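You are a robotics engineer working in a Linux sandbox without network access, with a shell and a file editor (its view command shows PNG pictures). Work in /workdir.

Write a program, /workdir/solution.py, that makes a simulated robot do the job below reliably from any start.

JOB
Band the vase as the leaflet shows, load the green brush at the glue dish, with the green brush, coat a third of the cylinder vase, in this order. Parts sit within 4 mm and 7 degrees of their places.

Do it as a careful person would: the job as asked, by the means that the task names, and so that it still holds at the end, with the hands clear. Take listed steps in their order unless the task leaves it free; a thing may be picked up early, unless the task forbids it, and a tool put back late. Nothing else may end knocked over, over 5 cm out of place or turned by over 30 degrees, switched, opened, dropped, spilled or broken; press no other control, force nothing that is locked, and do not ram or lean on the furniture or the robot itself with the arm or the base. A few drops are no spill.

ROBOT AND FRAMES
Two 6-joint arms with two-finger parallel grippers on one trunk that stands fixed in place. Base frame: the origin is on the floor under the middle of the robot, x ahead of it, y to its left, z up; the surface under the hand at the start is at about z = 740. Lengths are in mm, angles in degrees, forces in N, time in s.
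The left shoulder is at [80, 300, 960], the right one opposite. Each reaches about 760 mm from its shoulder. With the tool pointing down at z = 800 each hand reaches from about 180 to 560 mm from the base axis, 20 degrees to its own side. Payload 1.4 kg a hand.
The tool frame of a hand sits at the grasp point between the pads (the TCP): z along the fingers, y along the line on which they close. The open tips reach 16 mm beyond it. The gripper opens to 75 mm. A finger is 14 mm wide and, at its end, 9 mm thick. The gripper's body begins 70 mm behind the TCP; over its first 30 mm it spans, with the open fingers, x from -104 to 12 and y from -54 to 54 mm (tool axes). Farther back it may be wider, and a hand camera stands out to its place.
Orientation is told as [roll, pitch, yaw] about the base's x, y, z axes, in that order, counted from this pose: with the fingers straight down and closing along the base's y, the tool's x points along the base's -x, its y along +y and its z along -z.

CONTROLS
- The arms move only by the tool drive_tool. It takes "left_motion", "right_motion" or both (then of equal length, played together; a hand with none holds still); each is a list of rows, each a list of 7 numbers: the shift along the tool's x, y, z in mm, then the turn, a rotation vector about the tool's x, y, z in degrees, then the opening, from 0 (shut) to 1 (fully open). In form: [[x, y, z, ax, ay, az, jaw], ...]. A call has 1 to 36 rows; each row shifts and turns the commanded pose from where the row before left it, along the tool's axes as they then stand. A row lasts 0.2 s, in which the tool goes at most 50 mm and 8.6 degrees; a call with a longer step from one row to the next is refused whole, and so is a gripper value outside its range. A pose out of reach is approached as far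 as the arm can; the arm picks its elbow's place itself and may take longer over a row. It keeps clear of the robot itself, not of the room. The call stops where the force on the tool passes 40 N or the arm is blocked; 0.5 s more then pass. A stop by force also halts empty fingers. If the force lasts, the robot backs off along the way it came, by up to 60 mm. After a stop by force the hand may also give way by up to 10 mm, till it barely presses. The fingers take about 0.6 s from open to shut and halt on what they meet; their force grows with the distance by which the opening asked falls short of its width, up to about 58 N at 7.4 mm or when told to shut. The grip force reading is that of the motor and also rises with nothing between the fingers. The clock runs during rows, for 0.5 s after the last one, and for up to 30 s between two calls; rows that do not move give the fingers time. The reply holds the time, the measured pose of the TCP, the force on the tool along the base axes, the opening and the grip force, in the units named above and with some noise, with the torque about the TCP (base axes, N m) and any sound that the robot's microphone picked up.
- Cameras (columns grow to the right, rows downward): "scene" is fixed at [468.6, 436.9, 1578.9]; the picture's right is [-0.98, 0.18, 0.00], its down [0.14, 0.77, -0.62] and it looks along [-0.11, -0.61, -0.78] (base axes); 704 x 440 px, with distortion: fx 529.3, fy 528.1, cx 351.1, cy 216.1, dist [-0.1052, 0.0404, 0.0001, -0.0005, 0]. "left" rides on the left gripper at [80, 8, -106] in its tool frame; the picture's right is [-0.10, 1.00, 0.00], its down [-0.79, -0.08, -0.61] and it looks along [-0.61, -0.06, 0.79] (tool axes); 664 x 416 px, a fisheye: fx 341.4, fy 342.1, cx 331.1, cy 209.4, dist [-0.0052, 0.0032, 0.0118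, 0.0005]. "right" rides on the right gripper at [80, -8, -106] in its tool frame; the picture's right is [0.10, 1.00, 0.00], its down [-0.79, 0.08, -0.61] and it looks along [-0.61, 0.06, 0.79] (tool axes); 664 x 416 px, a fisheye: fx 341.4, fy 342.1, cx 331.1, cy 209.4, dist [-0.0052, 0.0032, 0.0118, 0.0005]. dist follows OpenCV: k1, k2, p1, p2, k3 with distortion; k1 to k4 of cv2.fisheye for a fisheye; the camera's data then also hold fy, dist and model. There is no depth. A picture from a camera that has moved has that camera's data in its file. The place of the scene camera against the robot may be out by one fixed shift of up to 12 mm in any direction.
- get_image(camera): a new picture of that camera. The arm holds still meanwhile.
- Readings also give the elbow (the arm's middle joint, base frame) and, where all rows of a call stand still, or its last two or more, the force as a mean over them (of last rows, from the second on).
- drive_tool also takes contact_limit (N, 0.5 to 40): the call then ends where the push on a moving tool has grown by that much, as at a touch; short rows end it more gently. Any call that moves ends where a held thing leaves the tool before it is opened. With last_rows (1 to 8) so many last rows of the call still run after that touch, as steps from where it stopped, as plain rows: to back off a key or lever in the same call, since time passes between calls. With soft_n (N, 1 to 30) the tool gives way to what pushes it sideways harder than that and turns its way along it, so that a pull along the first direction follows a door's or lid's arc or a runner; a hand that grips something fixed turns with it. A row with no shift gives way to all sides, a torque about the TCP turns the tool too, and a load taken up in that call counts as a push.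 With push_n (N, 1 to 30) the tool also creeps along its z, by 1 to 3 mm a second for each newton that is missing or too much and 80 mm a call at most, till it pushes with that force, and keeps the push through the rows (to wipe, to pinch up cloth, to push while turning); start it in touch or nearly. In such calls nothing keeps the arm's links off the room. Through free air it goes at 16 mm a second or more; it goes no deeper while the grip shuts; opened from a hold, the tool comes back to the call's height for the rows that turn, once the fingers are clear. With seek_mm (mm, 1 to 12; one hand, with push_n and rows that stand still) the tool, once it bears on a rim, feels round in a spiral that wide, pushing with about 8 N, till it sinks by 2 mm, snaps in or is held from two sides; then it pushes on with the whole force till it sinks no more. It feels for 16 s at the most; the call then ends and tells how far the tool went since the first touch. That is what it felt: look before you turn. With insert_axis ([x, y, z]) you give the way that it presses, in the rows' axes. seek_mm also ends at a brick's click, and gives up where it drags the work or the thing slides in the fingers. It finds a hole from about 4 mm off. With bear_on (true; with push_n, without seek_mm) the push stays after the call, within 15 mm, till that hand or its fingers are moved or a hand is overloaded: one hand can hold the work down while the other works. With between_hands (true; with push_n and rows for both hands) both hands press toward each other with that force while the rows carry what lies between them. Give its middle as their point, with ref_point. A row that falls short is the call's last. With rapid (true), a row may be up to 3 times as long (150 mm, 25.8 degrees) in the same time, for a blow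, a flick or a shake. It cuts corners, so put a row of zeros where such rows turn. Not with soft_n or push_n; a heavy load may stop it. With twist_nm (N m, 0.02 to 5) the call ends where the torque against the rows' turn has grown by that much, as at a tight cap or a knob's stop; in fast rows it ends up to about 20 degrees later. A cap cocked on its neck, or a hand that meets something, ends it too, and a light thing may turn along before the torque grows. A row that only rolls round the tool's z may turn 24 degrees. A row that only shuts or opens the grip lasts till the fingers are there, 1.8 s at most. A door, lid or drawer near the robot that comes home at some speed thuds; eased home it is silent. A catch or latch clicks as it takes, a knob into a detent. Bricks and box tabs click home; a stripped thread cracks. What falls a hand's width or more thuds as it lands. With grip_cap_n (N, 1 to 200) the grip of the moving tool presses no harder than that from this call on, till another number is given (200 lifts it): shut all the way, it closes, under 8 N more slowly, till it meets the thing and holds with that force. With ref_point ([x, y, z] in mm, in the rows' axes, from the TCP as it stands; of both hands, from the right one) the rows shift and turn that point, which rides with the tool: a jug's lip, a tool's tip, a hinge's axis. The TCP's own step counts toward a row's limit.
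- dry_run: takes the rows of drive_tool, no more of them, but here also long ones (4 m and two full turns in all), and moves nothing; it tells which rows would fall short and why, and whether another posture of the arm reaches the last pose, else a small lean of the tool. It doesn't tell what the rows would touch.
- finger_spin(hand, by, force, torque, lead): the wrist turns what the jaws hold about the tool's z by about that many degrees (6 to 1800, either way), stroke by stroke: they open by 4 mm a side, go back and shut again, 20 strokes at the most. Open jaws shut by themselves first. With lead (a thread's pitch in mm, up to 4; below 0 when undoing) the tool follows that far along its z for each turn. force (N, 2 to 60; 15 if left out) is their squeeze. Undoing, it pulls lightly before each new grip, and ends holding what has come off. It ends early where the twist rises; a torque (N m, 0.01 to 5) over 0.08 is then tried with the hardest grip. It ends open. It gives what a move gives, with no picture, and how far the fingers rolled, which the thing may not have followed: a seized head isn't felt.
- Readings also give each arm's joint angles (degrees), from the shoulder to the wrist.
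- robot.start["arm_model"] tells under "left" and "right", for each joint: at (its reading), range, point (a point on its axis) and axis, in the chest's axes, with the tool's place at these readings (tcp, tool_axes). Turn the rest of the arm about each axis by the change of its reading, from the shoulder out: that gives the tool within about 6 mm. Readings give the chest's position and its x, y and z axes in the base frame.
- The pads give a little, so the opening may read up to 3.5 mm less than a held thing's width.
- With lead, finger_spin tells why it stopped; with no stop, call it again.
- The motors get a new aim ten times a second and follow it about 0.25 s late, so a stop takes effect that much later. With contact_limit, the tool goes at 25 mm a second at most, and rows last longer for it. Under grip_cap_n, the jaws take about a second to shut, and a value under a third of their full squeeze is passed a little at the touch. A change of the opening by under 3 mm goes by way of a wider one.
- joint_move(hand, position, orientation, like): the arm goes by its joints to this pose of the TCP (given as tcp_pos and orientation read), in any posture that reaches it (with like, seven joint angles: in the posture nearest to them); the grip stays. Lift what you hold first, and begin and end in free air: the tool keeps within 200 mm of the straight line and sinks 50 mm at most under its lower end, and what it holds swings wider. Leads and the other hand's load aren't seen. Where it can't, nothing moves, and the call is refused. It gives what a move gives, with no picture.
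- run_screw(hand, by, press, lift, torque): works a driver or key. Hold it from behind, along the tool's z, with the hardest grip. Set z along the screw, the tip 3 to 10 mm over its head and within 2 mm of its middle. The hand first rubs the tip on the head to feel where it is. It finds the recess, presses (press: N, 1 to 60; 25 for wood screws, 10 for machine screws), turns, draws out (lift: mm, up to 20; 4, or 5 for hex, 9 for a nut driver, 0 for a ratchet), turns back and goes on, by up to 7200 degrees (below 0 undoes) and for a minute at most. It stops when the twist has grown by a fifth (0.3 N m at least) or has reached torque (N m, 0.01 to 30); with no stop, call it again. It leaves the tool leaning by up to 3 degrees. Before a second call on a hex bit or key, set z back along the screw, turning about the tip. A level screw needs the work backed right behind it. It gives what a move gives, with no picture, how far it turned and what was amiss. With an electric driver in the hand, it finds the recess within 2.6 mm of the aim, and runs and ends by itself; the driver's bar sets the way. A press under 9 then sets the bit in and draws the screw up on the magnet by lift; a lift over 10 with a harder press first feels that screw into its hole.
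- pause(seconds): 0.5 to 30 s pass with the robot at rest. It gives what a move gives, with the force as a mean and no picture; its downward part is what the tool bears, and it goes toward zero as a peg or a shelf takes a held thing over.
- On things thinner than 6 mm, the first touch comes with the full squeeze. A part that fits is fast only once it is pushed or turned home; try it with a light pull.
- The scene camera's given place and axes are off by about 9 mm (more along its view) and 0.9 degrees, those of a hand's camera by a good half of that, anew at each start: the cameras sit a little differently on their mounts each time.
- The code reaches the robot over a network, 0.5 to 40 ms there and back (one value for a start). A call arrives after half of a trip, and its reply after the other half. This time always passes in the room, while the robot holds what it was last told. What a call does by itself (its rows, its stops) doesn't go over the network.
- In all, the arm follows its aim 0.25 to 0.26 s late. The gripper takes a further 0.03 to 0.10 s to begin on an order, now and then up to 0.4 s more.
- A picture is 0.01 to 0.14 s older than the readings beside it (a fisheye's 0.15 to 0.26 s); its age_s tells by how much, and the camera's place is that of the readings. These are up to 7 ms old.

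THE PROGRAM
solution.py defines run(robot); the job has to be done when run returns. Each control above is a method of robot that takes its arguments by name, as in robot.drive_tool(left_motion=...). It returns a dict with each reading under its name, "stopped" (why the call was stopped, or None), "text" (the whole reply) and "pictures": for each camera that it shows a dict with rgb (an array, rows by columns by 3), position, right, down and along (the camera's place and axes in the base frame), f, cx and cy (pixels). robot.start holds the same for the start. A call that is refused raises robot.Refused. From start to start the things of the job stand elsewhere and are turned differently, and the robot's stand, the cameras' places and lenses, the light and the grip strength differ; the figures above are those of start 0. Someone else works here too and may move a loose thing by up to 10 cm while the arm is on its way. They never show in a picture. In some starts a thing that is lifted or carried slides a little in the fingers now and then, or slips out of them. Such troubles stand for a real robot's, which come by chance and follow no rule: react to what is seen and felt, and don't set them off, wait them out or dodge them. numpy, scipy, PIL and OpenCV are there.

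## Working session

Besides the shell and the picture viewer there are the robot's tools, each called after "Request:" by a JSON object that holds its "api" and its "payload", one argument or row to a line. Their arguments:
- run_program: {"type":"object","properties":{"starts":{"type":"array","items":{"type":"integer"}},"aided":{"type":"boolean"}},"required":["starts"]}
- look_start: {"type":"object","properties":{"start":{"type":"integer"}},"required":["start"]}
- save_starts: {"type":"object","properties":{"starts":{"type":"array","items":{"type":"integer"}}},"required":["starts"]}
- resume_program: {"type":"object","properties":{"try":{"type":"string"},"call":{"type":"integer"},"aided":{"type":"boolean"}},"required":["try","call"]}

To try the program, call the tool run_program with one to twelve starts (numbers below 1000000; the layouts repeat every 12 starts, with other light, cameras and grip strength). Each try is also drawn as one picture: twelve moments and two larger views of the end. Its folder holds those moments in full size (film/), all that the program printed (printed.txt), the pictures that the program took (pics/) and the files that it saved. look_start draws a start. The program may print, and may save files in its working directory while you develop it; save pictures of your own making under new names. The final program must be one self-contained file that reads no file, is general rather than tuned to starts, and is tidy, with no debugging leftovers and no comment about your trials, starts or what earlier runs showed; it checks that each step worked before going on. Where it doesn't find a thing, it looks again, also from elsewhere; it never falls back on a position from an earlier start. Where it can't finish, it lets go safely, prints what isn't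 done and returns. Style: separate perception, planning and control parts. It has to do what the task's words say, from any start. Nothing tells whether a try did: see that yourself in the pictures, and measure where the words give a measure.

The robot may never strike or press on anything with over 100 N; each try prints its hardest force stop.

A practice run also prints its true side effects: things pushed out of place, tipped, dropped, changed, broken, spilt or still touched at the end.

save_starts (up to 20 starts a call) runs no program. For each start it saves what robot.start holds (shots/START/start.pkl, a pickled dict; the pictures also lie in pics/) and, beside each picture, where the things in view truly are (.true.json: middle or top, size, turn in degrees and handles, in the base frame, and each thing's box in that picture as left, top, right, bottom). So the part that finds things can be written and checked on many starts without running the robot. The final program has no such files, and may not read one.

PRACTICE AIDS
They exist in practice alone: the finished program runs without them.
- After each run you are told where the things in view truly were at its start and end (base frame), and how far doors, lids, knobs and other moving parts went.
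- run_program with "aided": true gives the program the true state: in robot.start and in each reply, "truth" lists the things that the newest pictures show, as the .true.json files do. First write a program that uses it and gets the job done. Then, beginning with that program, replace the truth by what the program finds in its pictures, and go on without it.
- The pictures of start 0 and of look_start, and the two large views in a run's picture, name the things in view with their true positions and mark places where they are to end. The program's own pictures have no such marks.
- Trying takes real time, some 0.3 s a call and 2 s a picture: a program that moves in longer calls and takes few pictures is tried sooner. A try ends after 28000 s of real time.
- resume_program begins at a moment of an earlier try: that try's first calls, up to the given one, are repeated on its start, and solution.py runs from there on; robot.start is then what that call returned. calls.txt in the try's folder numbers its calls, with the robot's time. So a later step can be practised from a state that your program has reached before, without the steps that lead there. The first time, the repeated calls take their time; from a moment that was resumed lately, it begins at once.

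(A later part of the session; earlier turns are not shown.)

```bash
cd /workdir && cat src/80_coating.py
```

```text
# ======================================================================================
# The job: working with the brush
# ======================================================================================

STROKES_PER_DIP = 7
PASSING_SPREAD = {HELPER: (0.5, 3.0, 4.0, 1.2, 4.0, 1.2), PAINTER: (4.0, 4.0, 4.0, 1.5, 3.0, 1.5)}
CLOSE_UP_SPREAD = np.array([4.0, 4.0, 3.0, 0.5, 0.5, 0.0])


@dataclass
class Coat:
    """How far the coating has come: the stripes still to be brushed, those done, and the strokes left in the brush."""
    to_do: list = None
    done: set = field(default_factory=set)
    charge: int = 0

    @property
    def share(self):
        return len(self.done) * STRIPE_SHARE

    @property
    def finished(self):
        return self.to_do == [] and self.share > 1 / 3


class Painter(Builder):
    """Takes the brush, loads it, coats the vase and puts the brush back."""

    def __init__(self, robot):
        super().__init__(robot)
        self.coat, self.brush_home, self.measured_grip = Coat(), None, None

    def take_brush(self):
        """Bring the brush into the painter's grasp, by way of the helper's."""
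        if self.holder_of(BRUSH) is None:
            self.park_both()
            place = self.scene.places[BRUSH]
            self.brush_home = place if self.brush_home is None else self.brush_home
            grasps = cross_grasps(self.scene, place, self.empty_space)
            grasp = next((grasp for grasp in grasps[:8] if plan_handover(grasp, pen_grasps(), self.empty_space)), None)
            if grasp is None:
                raise Setback("no hand can take the brush")
            self.take(BRUSH, grasp)
        self.measured_grip, self.coat.charge = None, 0
        self.hand_over(HELPER, pen_grasps())

    def hand_over(self, giver, grasps):
        arm = self.arms[giver]
        self.park(OTHER[giver])
        plan = plan_handover(replace(arm.grasp, in_hand=arm.in_hand), grasps, self.empty_space)
        if plan is None:
            raise Setback("the brush cannot be passed from hand to hand")
        frame, grasp = plan
        self.go(giver, frame @ inverse(arm.in_hand))
        self.check_grip(giver)
        self.scene.places[BRUSH] = self.tool(giver) @ arm.in_hand
        self.close_on(BRUSH, grasp, spread_about(self.tool(giver), PASSING_SPREAD[giver], self.scene.places[BRUSH]))
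        arm.held = None
        arm.grip(arm.grasp.opening)
        self.withdraw(giver, arm.grasp.stand_off + 15)
        self.park(giver)
        self.check_grip(grasp.hand)

    def tip(self, tool):
        return tool @ tip_frame(self.arms[PAINTER].in_hand)

    def grip_is_known(self):
        """Whether the brush still sits as it was measured; its own hand's camera cannot tell how far it sticks out."""
        tail = -BRUSH_TIP * X
        return self.measured_grip is not None and length(carry(self.arms[PAINTER].in_hand, tail) - carry(self.measured_grip, tail)) < 4

    def measure_grip(self, view):
        """Take the brush's pose in the painter's fingers from a side view. Gives that view placed by the fingers, or None."""
        arm, tool = self.arms[PAINTER], self.tool(PAINTER)
        if view is not None:
            view, support = anchored(view, gripper_shape(PAINTER, arm.opening), tool, (5, 5, 5, 0.6, 0.6, 0.6))
            in_hand = self.scene.in_hand([view], BRUSH, tool, arm.in_hand, (3, 0.3, 5, 0.3, 2, 1)) if support > LEAST_SUPPORT else None
            if in_hand is not None:
                arm.in_hand = in_hand
                return view
        return None

    def load(self):
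        """Dip the bristles to the floor of the dish. With a new grip, the helper looks on from the side."""
        arm = self.arms[PAINTER]
        tip = plan_dip(self.space(PAINTER), arm.in_hand, self.scene.places[DISH])
        if tip is None:
            raise Setback("the brush cannot reach into the dish")

        def tool_at(height):
            return shifted(self.scene.places[DISH] @ tip, height * Z) @ inverse(tip_frame(arm.in_hand))

        self.go(PAINTER, tool_at(ABOVE_DISH))
        view = self.look(PAINTER)
        self.confirm([view], DISH)
        self.check_grip(PAINTER, view)
        watched = not self.grip_is_known()
        if watched:
            self.measure_grip(self.look_at(HELPER, carry(self.tool(PAINTER) @ arm.in_hand, 20 * X), 330, 30))
            self.check_grip(PAINTER, view)
            self.measured_grip = arm.in_hand
        for deeper in (1, 4):
            self.slide(PAINTER, [tool_at(DISH_HEIGHT + 8), tool_at(-deeper)], 40, free=False)
            arm.wait(5)
            wetted = GLUE_LEVEL - local(self.scene.places[DISH], carry(self.tip(self.tool(PAINTER)), -BRUSH_HALF_WIDTH * Z))[2]
            self.slide(PAINTER, tool_at(ABOVE_DISH), 50, free=False)
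            view = self.measure_grip(self.look(HELPER)) if watched else None
            if wetted > 3 and (view is None or shows_glue(view, self.tool(PAINTER) @ arm.in_hand) is not False):
                self.coat.charge = STROKES_PER_DIP
                return self.park(HELPER)
        raise Setback("the brush has not taken up glue")

    def press_at(self, stroke, height, way_in):
        """Slide the tip to a height on the vase and press it on. Tells whether it has pushed the glass away or is held back by it."""
        vase = self.scene.places[VASE]
        for harder in (0, 3):
            aim = stroke.pressing(self.arms[PAINTER].in_hand, vase, height, harder)
            self.slide(PAINTER, [*way_in, aim], 40, free=False)
            aimed, reached = (length(local(vase, self.tip(tool)[:3, 3])[:2]) for tool in (aim, self.tool(PAINTER)))
            if reached < VASE.radius - 1.5 or reached > aimed + 6:
                return True
            way_in = []
        return False

    def brush_stripe(self):
        """Brush the next stripe from top to bottom, and count it if the bristles were on the glass at both ends."""
        arm, coat = self.arms[PAINTER], self.coat
        if not coat.to_do:
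            stripes = [azimuth for azimuth in easy_stripes(self.space(PAINTER), arm.in_hand, self.scene.places[VASE]) if azimuth not in coat.done]
            coat.to_do = interleaved(stripes, bearing_from(PAINTER, self.scene.places[VASE][:3, 3]))
            if not stripes:
                raise Setback("the brush cannot reach enough of the vase")
        stroke = plan_stroke(self.space(PAINTER), arm.in_hand, self.scene.places[VASE], coat.to_do.pop(0))
        if stroke.effort == math.inf:
            return

        def way_out(height):
            return stroke.way_out(arm.in_hand, self.scene.places[VASE], height)

        self.go(PAINTER, way_out(STROKE_TOP)[-1])
        view = self.look(PAINTER, learn=False)
        self.confirm([view], VASE, CLOSE_UP_SPREAD)
        self.check_grip(PAINTER, view)
        touched = [self.press_at(stroke, STROKE_TOP, way_out(STROKE_TOP)[:1]), self.press_at(stroke, STROKE_BOTTOM, [])]
        coat.charge = coat.charge - 1 if self.grip_is_known() else 0
        if all(touched):
            coat.done.add(stroke.azimuth)
        self.slide(PAINTER, way_out(STROKE_BOTTOM), 70, free=False)

    def put_brush_back(self):
        """Lay the brush where it was first found, or else on its rests."""
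        for place in (self.brush_home, self.calibration.board @ BRUSH_ON_RESTS):
            grasps = cross_grasps(self.scene, place, self.empty_space)
            if grasps:
                break
        else:
            raise Setback("there is no place for the brush")
        if self.holder_of(BRUSH) == PAINTER:
            self.hand_over(PAINTER, grasps[:3])
        arm = self.arms[HELPER]
        self.go(HELPER, shifted(place, LIFT * Z) @ inverse(arm.in_hand))
        self.check_grip(HELPER, self.look(HELPER))
        self.slide(HELPER, shifted(place, -1 * Z) @ inverse(arm.in_hand), 30, free=False)
        self.release(HELPER)
        self.withdraw(HELPER, 70)
        self.confirm([self.look(HELPER)], BRUSH)
```

```bash
cd /workdir && cat src/00_head.py src/10_geometry.py src/12_solids.py src/20_body.py
```

```text
"""Band the vase as the leaflet shows, load the green brush with glue and coat a third of the vase.

Parts of this file: geometry, the robot's body, perception, planning, control, and the job.
Lengths are in mm and angles in degrees; a pose is a 4 x 4 matrix in the base frame.
"""
import contextlib
import copy
import itertools
import math
from dataclasses import dataclass, field, replace
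from typing import Callable

import cv2
import numpy as np
from scipy.ndimage import maximum_filter
from scipy.spatial.transform import Rotation


# ======================================================================================
# Geometry
# ======================================================================================

X, Y, Z = np.eye(3)
RAD = math.pi / 180


def unit(v):
    v = np.asarray(v, float)
    return v / np.maximum(np.linalg.norm(v, axis=-1, keepdims=True), 1e-9)


def dot(a, b):
    return np.einsum("...k,...k", a, b)


def length(v):
    return float(np.linalg.norm(v))


def turn(vector):
    """Rotation matrix of a rotation vector."""
    return cv2.Rodrigues(np.asarray(vector, float) * RAD)[0]


def turn_vector(rotation):
    return Rotation.from_matrix(rotation).as_rotvec(degrees=True)


def turn_between(a, b):
    """Rotation vector of the shortest turn that takes direction a to direction b."""
    return unit(np.cross(a, b)) * angle_between(a, b)


def angle_between(a, b):
    return math.degrees(math.atan2(length(np.cross(a, b)), float(np.dot(a, b))))


def heading(v):
    return math.degrees(math.atan2(v[1], v[0]))


def direction(yaw):
    return np.array([math.cos(yaw * RAD), math.sin(yaw * RAD), 0.0])


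def wrap(angle):
    return (angle + 180) % 360 - 180


def pose(rotation=np.eye(3), position=(0, 0, 0)):
    matrix = np.eye(4)
    matrix[:3, :3] = rotation
    matrix[:3, 3] = position
    return matrix


def flat_pose(x, y, z, yaw=0.0):
    return pose(turn(yaw * Z), (x, y, z))


def inverse(frame):
    return pose(frame[:3, :3].T, -frame[:3, :3].T @ frame[:3, 3])


def carry(frame, points):
    """Points given in a frame, in the frame's parent."""
    return np.asarray(points, float) @ frame[:3, :3].T + frame[:3, 3]


def local(frame, points):
    """Points given in a frame's parent, in the frame."""
    return (np.asarray(points, float) - frame[:3, 3]) @ frame[:3, :3]


def shifted(frame, shift):
    return pose(frame[:3, :3], frame[:3, 3] + shift)


def nudged(frame, step):
    """A frame shifted by step[:3] and turned about its own origin by step[3:], in parent axes."""
    return pose(turn(step[3:]) @ frame[:3, :3], frame[:3, 3] + step[:3])


def difference(frame, origin):
    """The step that nudges origin to frame."""
    return np.r_[frame[:3, 3] - origin[:3, 3], turn_vector(frame[:3, :3] @ origin[:3, :3].T)]


def transport(source, target):
    """Matrix that restates a small rigid step about one point as a step about another."""
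    matrix = np.eye(6)
    matrix[:3, 3:] = np.cross(np.eye(3), np.asarray(target) - source).T * RAD
    return matrix


def blend(a, b, share):
    return nudged(a, difference(b, a) * share)


def tilt_of(frame):
    return angle_between(frame[:3, 2], Z)

@dataclass
class Solid:
    """A box, or a cylinder about z with the radius half[0], centred on its frame."""
    frame: np.ndarray
    half: np.ndarray
    round: bool = False
    opaque: bool = True

    def distance(self, points):
        p = np.abs(local(self.frame, points))
        if self.round:
            p = np.stack([np.hypot(p[..., 0], p[..., 1]), np.zeros(p.shape[:-1]), p[..., 2]], -1)
        beyond = p - self.half
        outside = np.maximum(beyond, 0)
        return np.sqrt(dot(outside, outside)) + np.minimum(beyond.max(-1), 0)

    def at(self, frame):
        return replace(self, frame=frame @ self.frame)


def block(low, high):
    return Solid(pose(position=np.add(low, high) / 2), np.subtract(high, low) / 2)


def drum(radius, bottom, top):
    return Solid(pose(position=(bottom + top) / 2 * Z), np.array([radius, radius, (top - bottom) / 2]), True)



# ======================================================================================
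# The robot's body
# ======================================================================================

HANDS = ("left", "right")
SIDE = {"left": 1, "right": -1}
OTHER = {"left": "right", "right": "left"}
FULL_OPENING = 75.0
FINGERS_DOWN = np.diag([-1.0, 1.0, -1.0])

UPPER_ARM, FOREARM, WRIST_LINK = 264.0, np.array([-60.0, 0.0, 245.0]), 73.8
WRIST_TO_TCP = np.array([44.2, 0.0, 166.5])
JOINT_AXES = np.array([Z, Y, Y, Y, X, Z])
JOINT_SKEWS = np.cross(np.eye(3), JOINT_AXES[:, None])
JOINT_ZERO = np.array([0, 0, 0, 0, 90.0, 0])
JOINT_LOW = np.array([-145.0, -85.0, 22.0, -85.0, 6.0, -115.0])
JOINT_HIGH = np.array([145.0, 115.0, 170.0, 86.0, 174.0, 115.0])
LINK_MASSES = np.array([0.0, 1.0, 0.9, 0.45, 0.35, 0.55])
LINK_CENTRES = np.array([(0, 0, 0, 1), (0, 0, 132, 1), (-50, 0, 130, 1), (20, 0, 50, 1), (0, 0, 30, 1), (0, 0, 70, 1)], float)


def tool_rotation(yaw, tilt=0.0, lean=0.0):
    """Fingers down with the camera behind them as seen along `yaw`, then tilted that way and leant to its left."""
    return turn(yaw * Z) @ turn(-tilt * Y) @ turn(lean * X) @ FINGERS_DOWN


def read_pose(reply, hand):
    rotation = Rotation.from_euler("xyz", reply[hand + "_orientation"], degrees=True).as_matrix()
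    return pose(rotation @ FINGERS_DOWN, reply[hand + "_tcp_pos"])


def link_frames(hand, joints):
    """Frames of the six joints and of the tool, for one posture or an array of them.

    Both arms count their angles as the right one does."""
    angles = (np.asarray(joints) - JOINT_ZERO)[..., None, None] * RAD
    frames = np.zeros(angles.shape[:-3] + (7, 4, 4)) + np.eye(4)
    frames[..., :6, :3, :3] += np.sin(angles) * JOINT_SKEWS + (1 - np.cos(angles)) * (JOINT_SKEWS @ JOINT_SKEWS)
    frames[..., :3, 3] = [(60, 300 * SIDE[hand], 960), 20 * X, UPPER_ARM * Z, FOREARM, WRIST_LINK * Z, 0 * Z, WRIST_TO_TCP]
    for link in range(1, 7):
        frames[..., link, :, :] = frames[..., link - 1, :, :] @ frames[..., link, :, :]
    return frames


def tool_pose(hand, joints):
    return link_frames(hand, joints)[..., 6, :, :]


def solve_joints(hand, tool, slack=0.0):
    """Joint angles that give a tool pose, or None where it is out of reach."""
    wrist = carry(tool, -WRIST_TO_TCP) - (60, 300 * SIDE[hand], 960)
    swing = heading(wrist)
    rotation = turn(-swing * Z) @ tool[:3, :3]
    pitch = math.atan2(rotation[0, 2], rotation[2, 2]) % (2 * math.pi)
    out = math.hypot(wrist[0], wrist[1]) - 20 - WRIST_LINK * math.sin(pitch)
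    up = wrist[2] - WRIST_LINK * math.cos(pitch)
    fore = math.hypot(FOREARM[0], FOREARM[2])
    cosine = (out ** 2 + up ** 2 - UPPER_ARM ** 2 - fore ** 2) / (2 * UPPER_ARM * fore)
    if abs(cosine) > 1:
        return None
    bend = math.acos(cosine)
    shoulder = math.atan2(out, up) - math.atan2(fore * math.sin(bend), UPPER_ARM + fore * cosine)
    elbow = bend + math.atan2(-FOREARM[0], FOREARM[2])
    sideways = math.asin(min(max(-rotation[1, 2], -1), 1))
    roll = math.atan2(rotation[1, 0], rotation[1, 1])
    joints = np.r_[swing, np.degrees([shoulder, elbow, pitch - shoulder - elbow, sideways, roll])] + JOINT_ZERO
    return joints if np.all(joints >= JOINT_LOW - slack) and np.all(joints <= JOINT_HIGH + slack) else None


def joint_jacobian(frames, point):
    """Step of a frame at `point` on the tool per degree of each joint."""
    axes = np.einsum("jab,jb->ja", frames[:6, :3, :3], JOINT_AXES)
    return np.r_[np.cross(axes, point - frames[:6, :3, 3]).T * RAD, axes.T]


def gravity_torques(frames):
    """The arm's own weight on each joint, in N m."""
    axes = np.einsum("...jab,jb->...ja", frames[..., :6, :3, :3], JOINT_AXES)
    centres = np.einsum("...jab,jb->...ja", frames[..., :6, :3, :], LINK_CENTRES)
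    moments = np.cumsum((centres * LINK_MASSES[:, None])[..., ::-1, :], axis=-2)[..., ::-1, :]
    levers = moments - frames[..., :6, :3, 3] * np.cumsum(LINK_MASSES[::-1])[::-1, None]
    return -9.81e-3 * (axes[..., 0] * levers[..., 1] - axes[..., 1] * levers[..., 0])


def nominal_mount(hand):
    """The hand camera's pose in the tool frame."""
    side = SIDE[hand]
    axes = [[-0.0974 * side, 0.9952, 0], [-0.7871, -0.0769 * side, -0.612], [-0.6091, -0.0597 * side, 0.7908]]
    left, _, right = np.linalg.svd(np.transpose(axes))
    return pose(left @ right, (79.5, 7.75 * side, -107.1))


def box_points(xs, ys, zs):
    return np.array(list(itertools.product(xs, ys, zs)), float)


def gripper_hulls(hand, opening):
    """Convex pieces that cover the gripper as its own camera sees it, in the tool frame."""
    tip = [(7.5, 0, 15.5), (7.5, 2.2, 14.5), (-4, 0, 15.5), (-16.4, 0, 1.6)]
    waist = [(7.5, 0, -12.7), (7.5, 6.8, -12.7), (-25.5, 0, -12.7)]
    root = [(7.5, 22.5, -50.5), (7.5, 26, -68), (7.5, 0, -68), (-62, 0, -68), (-62, 26, -68)]
    hulls = [(np.array(piece) + opening / 2 * Y) * [1, side, 1] for piece in (tip + waist, waist + root) for side in (-1, 1)]
    bar = box_points((0, 7.5), SIDE[hand] * (opening / 2 + np.linspace(-36, 26, 6)), (-64, -76))
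    return hulls + [bar, box_points((-100, 1), np.linspace(-50, 50, 7), (-70.5, -100))]


def ball_row(a, b, count):
    """Balls (x, y, z, radius) evenly from one to another."""
    return np.linspace(a, b, count)


FINGER_BALLS = np.vstack([ball_row((5, 1.5, 13, 2.5), (-2, 1.5, 13, 2.5), 2), ball_row((4, 2, 5, 3.5), (-10, 2, 5, 3), 3),
                          ball_row((3, 3, -4, 4), (-16, 2, -4, 4), 3), ball_row((3, 4, -14, 5), (-22, 4, -14, 5), 3),
                          ball_row((0, 7, -28, 8), (-28, 7, -28, 8), 3), ball_row((-4, 12, -46, 12), (-42, 12, -46, 12), 3),
                          ball_row((-5, 14, -62, 13), (-70, 14, -62, 13), 4)])
PLATE_BALLS = np.c_[box_points((-90, -61, -32, -3), (-39, -13, 13, 39), [-82]), np.full(16, 16.0)]
HOUSING_BALLS = ball_row((-44, 0, -112, 34), (-44, 0, -166, 34), 3)
ARM_BALLS = {1: ball_row((0, 0, 80, 50), (0, 0, 264, 55), 5),
             2: ball_row((-55, 0, 30, 45), (-60, 0, 245, 40), 6),
             3: np.array([(-35, 0, 35, 36), (-58, 0, 74, 38)], float)}


def finger_balls(opening):
    finger = FINGER_BALLS + [0, opening / 2, 0, 0]
    return np.vstack([finger, finger * [1, -1, 1, 1]])


def palm_balls(hand):
    camera = np.vstack([ball_row((5, 0, -126, 10), (62, 6 * SIDE[hand], -114, 10), 4), (85, 8 * SIDE[hand], -112, 20)])
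    return np.vstack([PLATE_BALLS, HOUSING_BALLS, camera])


def hand_balls(hand, opening):
    """Balls that fill the gripper and its camera, in the tool frame."""
    return np.vstack([finger_balls(opening), palm_balls(hand)])


def carry_balls(frame, balls):
    return np.c_[carry(frame, balls[:, :3]), balls[:, 3]]


def backed_off(tool, distance):
    return tool @ pose(position=-distance * Z)


def body_balls(frames, on_tool):
    """The arm's balls and those on the tool in the base frame, for one posture's frames or an array of them."""
    placed = []
    for link, balls in [*ARM_BALLS.items(), (6, on_tool)]:
        centres = balls[:, :3] @ np.swapaxes(frames[..., link, :3, :3], -1, -2) + frames[..., link, None, :3, 3]
        placed.append(np.concatenate([centres, np.broadcast_to(balls[:, 3:], centres.shape[:-1] + (1,))], axis=-1))
    return np.concatenate(placed, axis=-2)
```

```bash
cd /workdir && cat src/30_view.py src/40_calibration.py
```

```text
# ======================================================================================
# Perception: pictures and outlines
# ======================================================================================

OPPONENT = np.array([[0.33, 0.45, 0.22], [-0.9, 0.0, 0.9], [-0.5, 1.0, -0.5]], np.float32)
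ANY, BRIGHTER, BLUER, GREENER = np.zeros(3), X, Y, Z
PIXEL_SPREAD = 1.0


class View:
    """One picture, with its camera's lens and pose and the gradients that outlines are matched to."""

    def __init__(self, picture):
        left, _, right = np.linalg.svd(np.column_stack([picture["right"], picture["down"], picture["along"]]))
        self.given = pose(left @ right, picture["position"])
        self.pose, self.posture = self.given, None
        self.focal = np.array([picture["f"], picture.get("fy", picture["f"])])
        self.centre = np.array([picture["cx"], picture["cy"]])
        self.lens = np.r_[picture.get("dist", []), np.zeros(5)]
        self.fisheye = picture.get("model") == "fisheye"
        rgb = np.asarray(picture["rgb"], np.float32)
        self.height, self.width = rgb.shape[:2]
        brightness = rgb.min(axis=2)
        low, high = np.percentile(brightness, [86, 98])
        bright = rgb[(brightness >= low) & (brightness <= high)]
        unclipped = bright[bright.max(axis=1) < 252]
        white = np.maximum(np.median(unclipped if len(unclipped) > 500 else bright, axis=0), 20)
        self.rgb = cv2.GaussianBlur(rgb / white, (0, 0), 0.5)
        self.colour = self.rgb @ OPPONENT.T
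        self.colour[..., 1:] = cv2.GaussianBlur(self.colour[..., 1:], (0, 0), 0.9)
        gain = 1 / (8 * np.sqrt(np.maximum(cv2.blur(self.colour[..., 0], (7, 7)), 0.15)))[..., None]
        self.dx = cv2.Sobel(self.colour, cv2.CV_32F, 1, 0) * gain
        self.dy = cv2.Sobel(self.colour, cv2.CV_32F, 0, 1) * gain
        self.free = np.zeros((self.height, self.width), np.uint8)
        self.free[2:-2, 2:-2] = 1
        self.open_to = np.full((self.height, self.width), 9999, np.float32)

    @property
    def eye(self):
        return self.pose[:3, 3]

    def project(self, points):
        """Pixels of points in the base frame; points out of the lens's field go far outside."""
        p = local(self.pose, points)
        across = np.hypot(p[..., 0], p[..., 1]) + 1e-9
        angle = np.arctan2(across, p[..., 2])
        k = self.lens
        if self.fisheye:
            a = np.minimum(angle, 1.35) ** 2
            plane = p[..., :2] * (angle * (1 + a * (k[0] + a * (k[1] + a * (k[2] + a * k[3])))) / across)[..., None]
        else:
            plane = p[..., :2] * (np.tan(np.minimum(angle, 1.1)) / across)[..., None]
            x, y = plane[..., 0], plane[..., 1]
            r = x * x + y * y
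            skew = np.stack([2 * k[2] * x * y + k[3] * (r + 2 * x * x), k[2] * (r + 2 * y * y) + 2 * k[3] * x * y], -1)
            r = np.minimum(r, 1.0)
            plane = plane * (1 + r * (k[0] + r * (k[1] + r * k[4])))[..., None] + skew
        return plane * self.focal + self.centre

    def rays(self, pixels):
        """Unit directions, in the base frame, in which these pixels look."""
        plane = (np.asarray(pixels, float) - self.centre) / self.focal
        bent = np.linalg.norm(plane, axis=-1) + 1e-9
        true, k = bent, self.lens
        for _ in range(8):
            a = true * true
            true = bent / (1 + a * (k[0] + a * (k[1] + (a * (k[2] + a * k[3]) if self.fisheye else a * k[4]))))
        angle = true if self.fisheye else np.arctan(true)
        ray = np.concatenate([plane * (np.sin(angle) / bent)[..., None], np.cos(angle)[..., None]], -1)
        return ray @ self.pose[:3, :3].T

    def on_level(self, pixels, z):
        rays = self.rays(pixels)
        return self.eye + rays * ((z - self.eye[2]) / np.minimum(rays[..., 2], -1e-3))[..., None]

    def sample(self, image, pixels, smooth=True):
        """Values of an image of this view at pixels of any shape; zero outside of it."""
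        flat = np.asarray(pixels, np.float32).reshape(-1, 2)
        count = len(flat)
        grid = np.zeros((count // 1024 + 1, 1024, 2), np.float32)
        grid.reshape(-1, 2)[:count] = flat
        values = cv2.remap(image, grid, None, cv2.INTER_LINEAR if smooth else cv2.INTER_NEAREST)
        return values.reshape(grid.size // 2, -1)[:count].reshape(np.shape(pixels)[:-1] + image.shape[2:])

    def sees(self, points, pixels=None):
        pixels = self.project(points) if pixels is None else pixels
        offsets = points - self.eye
        return self.sample(self.open_to * self.free, pixels, smooth=False) ** 2 > dot(offsets, offsets)

    def hide(self, points, margin=2):
        """Mark what a convex body covers as not to be looked at."""
        pixels = np.clip(self.project(points), -2000, 2000)
        hull = cv2.convexHull(np.round(pixels).astype(np.int32))
        cv2.fillConvexPoly(self.free, hull, 0)
        cv2.polylines(self.free, [hull], True, 0, 2 * margin + 1)

    def hide_behind_balls(self, balls):
        """Mark what lies behind some balls (x, y, z, radius) as not in sight."""
        seen = local(self.pose, balls[:, :3])
        distances = np.linalg.norm(seen, axis=1)
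        radii = 1.15 * self.focal[0] * balls[:, 3] / (distances if self.fisheye else seen[:, 2]) + 1
        pixels = self.project(balls[:, :3])
        for k in np.argsort(-distances):
            if seen[k, 2] > balls[k, 3]:
                cv2.circle(self.open_to, np.round(pixels[k]).astype(int).tolist(), round(radii[k]), float(distances[k]), -1)

    def hide_behind_boxes(self, boxes):
        """Mark what lies behind some boxes as not in sight."""
        rays = self.rays(np.mgrid[1.5:self.width:4, 1.5:self.height:4].T)
        for box in boxes:
            origin, ways = local(box.frame, self.eye), rays @ box.frame[:3, :3] + 1e-9
            walls = np.array([-box.half - origin, box.half - origin])[:, None, None] / ways
            entering, leaving = walls.min(0).max(-1), walls.max(0).min(-1)
            distances = np.where((entering > 0) & (entering < leaving), entering, 9999).astype(np.float32)
            self.open_to = np.minimum(self.open_to, cv2.resize(distances, self.free.shape[::-1], interpolation=cv2.INTER_NEAREST))

    def edge_strength(self, pixels, normals, change):
        """How much of an edge lies across the normals: of the given change of colour, or of any if that is zero."""
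        dx, dy = self.sample(self.dx, pixels), self.sample(self.dy, pixels)
        nx, ny = normals[..., :1].astype(np.float32), normals[..., 1:].astype(np.float32)
        across, along = dx * nx + dy * ny, dy * nx - dx * ny
        any_change = np.sqrt(dot(across, across)) - 0.7 * np.sqrt(dot(along, along))
        this_change = dot(across, change) - 0.7 * np.abs(dot(along, change))
        strength = np.where(change.any(axis=-1), this_change, any_change)
        return np.maximum(strength, 0) * self.sample(self.free, pixels, smooth=False)


@dataclass
class Outline:
    """Points on a thing's visible edges, in its own frame.

    `change` is how the colour changes toward the side that `outward` points to, and `contrast` is
    the edge strength from which an edge counts as half sure."""
    points: np.ndarray
    tangents: np.ndarray
    outward: np.ndarray
    change: np.ndarray
    contrast: np.ndarray

    @staticmethod
    def of(points, tangents, outward, change=ANY, contrast=0.015, keep=True):
        count = len(points)
        parts = [np.broadcast_to(v, (count, 3)) for v in (points, tangents, outward, change)]
        parts.append(np.broadcast_to(contrast, count))
        return Outline(*(part[np.broadcast_to(keep, count)] for part in parts))

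    @staticmethod
    def line(a, b, count, outward, **style):
        share = (np.arange(count)[:, None] + 0.5) / count
        a, b = np.asarray(a, float), np.asarray(b, float)
        return Outline.of(a + (b - a) * share, unit(b - a), outward, **style)

    @staticmethod
    def join(outlines):
        return Outline(*(np.concatenate(parts) for parts in zip(*(vars(o).values() for o in outlines))))

    def only(self, keep):
        return Outline(*(part[keep] for part in vars(self).values()))

    def at(self, frame):
        rotation = frame[:3, :3].T
        return replace(self, points=carry(frame, self.points), tangents=self.tangents @ rotation, outward=self.outward @ rotation)

    def in_view(self, view, frame):
        """The points' places, their pixels, and the picture's outward normals there."""
        points = carry(frame, self.points)
        pixels = view.project(points)
        along = unit(view.project(points + 0.5 * self.tangents @ frame[:3, :3].T) - pixels)
        normals = np.stack([along[:, 1], -along[:, 0]], axis=1)
        beyond = view.project(points + 0.5 * self.outward @ frame[:3, :3].T) - pixels
        return points, pixels, normals * np.where((beyond * normals).sum(1) < 0, -1, 1)[:, None]


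@dataclass
class Match:
    """A pose fitted to pictures: `support` is the share of the seen outline that met an edge."""
    pose: np.ndarray
    support: float = 0.0
    seen: int = 0
    information: np.ndarray = field(default_factory=lambda: np.zeros((6, 6)))

    def covariance_at(self, point, prior):
        """How uncertain the fit leaves a point of the thing."""
        about = transport(self.pose[:3, 3], point)[:3]
        return about @ np.linalg.solve(np.eye(6) + prior @ self.information / PIXEL_SPREAD ** 2, prior) @ about.T


def edges_near(view, outline, frame, covariance, peaks=5):
    """For each outline point: its pixel shift per step of the frame, and the edges along its normal."""
    points, pixels, normals = outline.in_view(view, frame)
    slope = np.stack([((view.project(points + 0.2 * axis) - pixels) * normals).sum(1) for axis in (X, Y, Z)], 1) / 0.2
    jacobian = np.c_[slope, np.cross(points - frame[:3, 3], slope) * RAD]
    visible = view.sees(points, pixels)
    jacobian, pixels, normals, outline = jacobian[visible], pixels[visible], normals[visible], outline.only(visible)
    if not visible.any():
        return jacobian, np.zeros((0, peaks)), np.zeros((0, peaks))
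    reach = np.clip(2.5 * np.sqrt(np.einsum("ni,ij,nj->n", jacobian, covariance, jacobian)) + 2, 3, 60)
    offsets = np.arange(-math.ceil(reach.max()), math.ceil(reach.max()) + 0.5)
    probes = pixels[:, None] + offsets[:, None] * normals[:, None]
    tangents = normals[:, None, ::-1] * [1, -1]
    profile = sum(view.edge_strength(probes + side * tangents, normals[:, None], outline.change[:, None])
                  for side in (-1, 0, 1)) / 3
    before, here, after = profile[:, :-2], profile[:, 1:-1], profile[:, 2:]
    places = offsets[1:-1] + 0.5 * (before - after) / np.minimum(before - 2 * here + after, -1e-9)
    crest = (here >= before) & (here > after) & (np.abs(offsets[1:-1]) <= reach[:, None])
    sureness = crest * here ** 2 / (here ** 2 + outline.contrast[:, None] ** 2)
    best = np.argsort(-sureness, axis=1)[:, :peaks]
    sureness = np.take_along_axis(sureness, best, 1)
    return jacobian, np.where(sureness > 0, np.take_along_axis(places, best, 1), 0), sureness


def best_step(jacobian, places, sureness, mean, covariance, tries):
    """The step, near `mean`, that lays most outline points on edges. Also gives each point's weight."""
    precision = np.linalg.inv(covariance)
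    draws = np.random.default_rng(0).standard_normal((tries, 6)) @ np.linalg.cholesky(covariance).T
    steps = np.vstack([np.zeros(6), mean, mean + draws])
    spread = float(np.sqrt(np.einsum("ni,ij,nj->n", jacobian, covariance, jacobian).mean()))
    widths = np.geomspace(max(spread / 3, 1.0) if tries else 1.0, 0.6, 7)
    for width, kept in zip(widths, (60, 30, 15, 8, 4, 2, 1)):
        for _ in range(2):
            gaps = places - (steps @ jacobian.T)[..., None]
            votes = sureness * np.exp(-0.5 * np.minimum((gaps / width) ** 2, 40))
            pick = votes.argmax(2)[..., None]
            weights = np.take_along_axis(votes, pick, 2)[..., 0]
            cost = 0.5 * np.einsum("ki,ij,kj->k", steps - mean, precision, steps - mean)
            order = np.argsort(cost - weights.sum(1))[:kept]
            weights, aims = weights[order], places[np.arange(len(places)), pick[order, :, 0]]
            normal = np.einsum("kn,ni,nj->kij", weights / width ** 2, jacobian, jacobian, optimize=True) + precision
            right = (weights * aims / width ** 2) @ jacobian + precision @ mean
            steps = np.linalg.solve(normal, right[..., None])[..., 0]
    return steps[0], weights[0]


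def align(views, shape, guess, spread, tries=300):
    """Fit a shape's pose to the edges in some views.

    shape(eye) gives the Outline as seen from a point in the shape's frame. spread is the guess's
    uncertainty: six standard deviations or their covariance."""
    covariance = np.diag(np.square(spread)) if np.ndim(spread) == 1 else spread
    covariance = covariance + 1e-6 * np.eye(6)
    match = Match(guess)
    for scale, draws in ((1.0, tries), (0.1, tries // 3), (0.0, 0)):
        frame = match.pose
        found = [edges_near(v, shape(local(frame, v.eye)), frame, covariance * scale) for v in views]
        jacobian, places, sureness = (np.concatenate(part) for part in zip(*found))
        if len(jacobian) < 8:
            return Match(guess)
        step, weights = best_step(jacobian, places, sureness, difference(guess, frame), covariance, draws)
        match = Match(nudged(frame, step), float(weights.mean()), len(weights), (jacobian.T * weights) @ jacobian)
    return match



def spread_about(pivot, spread, frame):
    """Covariance of a frame that shifts and turns with these standard deviations in a pivot's frame."""
    about = transport(pivot[:3, 3], frame[:3, 3]) @ np.kron(np.eye(2), pivot[:3, :3])
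    return about @ np.diag(np.square(spread)) @ about.T



# ======================================================================================
# Perception: where the hands and cameras truly are
# ======================================================================================

BACKLASH = np.array([0.135, 0.04, 0.0, 0.07, 0.095, 0.2])
JOINT_FLEX = np.array([0.0, 0.0, -0.05, 0.5, 0.9, 0.0])
ARM_SPREAD = np.array([1.0, 1.0, 1.0, 2.0, 2.0, 2.8,        # the joints' zeros
                       0.0, 0.1, 0.15, 0.3, 0.3, 0.0,       # their flex, per N m
                       1.0, 1.0, 1.0, 0.35, 0.35, 0.35,     # the camera on its mount
                       5.0, 4.0, 3.0, 0.4, 0.6, 0.1]) + 1e-3  # the arm on the trunk
SCENE_SPREAD = np.array([9.0, 9.0, 10.0, 0.6, 0.6, 0.6])
POSTURE_SPREAD = np.array([0.6, 0.6, 0.6, 0.12, 0.12, 0.12])


@dataclass
class Posture:
    """An arm as its motors read, and on which side of its backlash (-1 to 1) each joint rests."""
    hand: str
    joints: np.ndarray
    side: np.ndarray = field(default_factory=lambda: np.zeros(6))
    opening: float = FULL_OPENING


class Calibration:
    """A Kalman filter over the arms' hidden errors, the scene camera's, and the board's place."""
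    PART = {"left": slice(0, 24), "right": slice(24, 48), "scene": slice(48, 54), "board": slice(54, 57)}

    def __init__(self):
        self.state = np.zeros(57)
        self.covariance = np.diag(np.r_[ARM_SPREAD, ARM_SPREAD, SCENE_SPREAD, 10, 10, 2.5] ** 2)
        self.mount = {hand: nominal_mount(hand) for hand in HANDS}
        self.mount_support = dict.fromkeys(HANDS, 0.0)
        self.board_settled = False

    @property
    def board(self):
        x, y, yaw = self.state[self.PART["board"]]
        return flat_pose(x, y, BOARD_Z, yaw)

    def frames(self, hand, joints, side=0.0):
        """The true frames of an arm's links and tool, for one posture or an array of them."""
        zeros, flex, mount, trunk = self.state[self.PART[hand]].reshape(4, 6)
        torques = gravity_torques(link_frames(hand, joints))
        frames = link_frames(hand, joints + zeros + (JOINT_FLEX + flex) * torques - BACKLASH * side)
        foot = pose(position=(60, 300 * SIDE[hand], 960))
        frames[..., 6, :, :] = frames[..., 6, :, :] @ nudged(self.mount[hand], mount) @ inverse(self.mount[hand])
        return nudged(foot, trunk) @ inverse(foot) @ frames

    def tool(self, posture):
        return self.frames(posture.hand, posture.joints, posture.side)[6]

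    def joints_for(self, hand, tool, side=np.zeros(6), slack=0.0):
        """The motor angles that truly put the tool at a pose, or None."""
        read = tool
        for _ in range(3):
            joints = solve_joints(hand, read, slack + 8)
            if joints is None:
                return None
            read = tool_pose(hand, joints) @ inverse(self.tool(Posture(hand, joints, side))) @ tool
        return solve_joints(hand, read, slack)

    def camera(self, view):
        """A camera's expected pose, and its step per unit of each number of the state."""
        posture, slopes = view.posture, np.zeros((6, len(self.state)))
        if posture is None:
            slopes[:, self.PART["scene"]] = np.eye(6)
            return nudged(view.given, self.state[self.PART["scene"]]), slopes
        camera = self.tool(posture) @ self.mount[posture.hand]
        frames = link_frames(posture.hand, posture.joints)
        joints = joint_jacobian(frames, camera[:3, 3])
        slopes[:, self.PART[posture.hand]] = np.c_[joints, joints * gravity_torques(frames), np.kron(np.eye(2), frames[-1][:3, :3]),
                                                   transport(frames[0][:3, 3], camera[:3, 3])]
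        return camera, slopes

    def find_mount(self, view, posture):
        """Learn where the camera sits on the hand from how it sees the fingers."""
        view.pose = nominal_mount(posture.hand)
        covariance = spread_about(pose(position=view.eye), (4.5, 3.5, 5.0, 0.3, 0.05, 0.3), pose())
        match = align([view], finger_shape(posture.hand, posture.opening), pose(), covariance, 900)
        if match.support > self.mount_support[posture.hand]:
            self.mount[posture.hand] = inverse(match.pose) @ view.pose
            self.mount_support[posture.hand] = match.support

    def learn(self, view):
        """Match the board in a view, update the state from it and set the view's true pose."""
        view.pose, slopes = self.camera(view)
        board = self.board
        about = transport(view.eye, board[:3, 3])
        seeming = -about @ slopes
        seeming[[0, 1, 5], np.arange(54, 57)] = 1
        own = np.diag(POSTURE_SPREAD ** 2) * (view.posture is not None)
        expected = seeming @ self.covariance @ seeming.T + about @ own @ about.T
        loose = np.trace(expected[:3, :3]) > 40
        match = align([view], board_shape, board, expected * 1.5, 1500 if loose else 100)
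        if match.support < 0.5 or match.seen < (70 if loose else 30):
            return False
        step = difference(match.pose, board)
        gain = np.linalg.solve(np.eye(6) + match.information @ expected / PIXEL_SPREAD ** 2, match.information / PIXEL_SPREAD ** 2)
        pull = np.linalg.solve(expected * 1.5 + 1e-6 * np.eye(6), step)
        pull = pull + gain @ (step - expected @ pull)
        if pull @ expected @ pull > 40:
            return False
        self.state = self.state + self.covariance @ seeming.T @ pull
        self.covariance = self.covariance - self.covariance @ seeming.T @ gain @ seeming @ self.covariance
        view.pose = nudged(self.camera(view)[0], -own @ about.T @ pull)
        return True

    def revise(self, view):
        """Set a view's pose by the board without learning from it. Tells whether the board was matched."""
        before = self.state, self.covariance
        matched = self.learn(view)
        self.state, self.covariance = before
        return matched

    def expect_board(self, views):
        """Forget the board's place, and take it roughly from some views."""
        part, board = self.PART["board"], find_board(views)
        self.state[part] = *board[:2, 3], heading(board[:3, 0])
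        self.covariance[part] = self.covariance[:, part] = 0
        self.covariance[part, part] = np.diag(np.square([25.0, 25.0, 3.5]))

    def settle_board(self, views):
        """Find the board's place from several views. It then counts as known, and all else is measured against it."""
        self.expect_board(views)
        before, outcomes = (self.state, self.covariance), []
        for first in range(len(views)):
            self.state, self.covariance = before
            outcomes.append((sum(self.learn(view) for view in views[first:] + views[:first]), self.state, self.covariance))
            if outcomes[-1][0] >= len(views) - 1:
                break
        _, self.state, covariance = max(outcomes, key=lambda outcome: outcome[0])
        across = covariance[:, self.PART["board"]]
        self.covariance = covariance - across @ np.linalg.solve(across[self.PART["board"]] + 1e-3 * np.eye(3), across.T)
        self.board_settled = True
```

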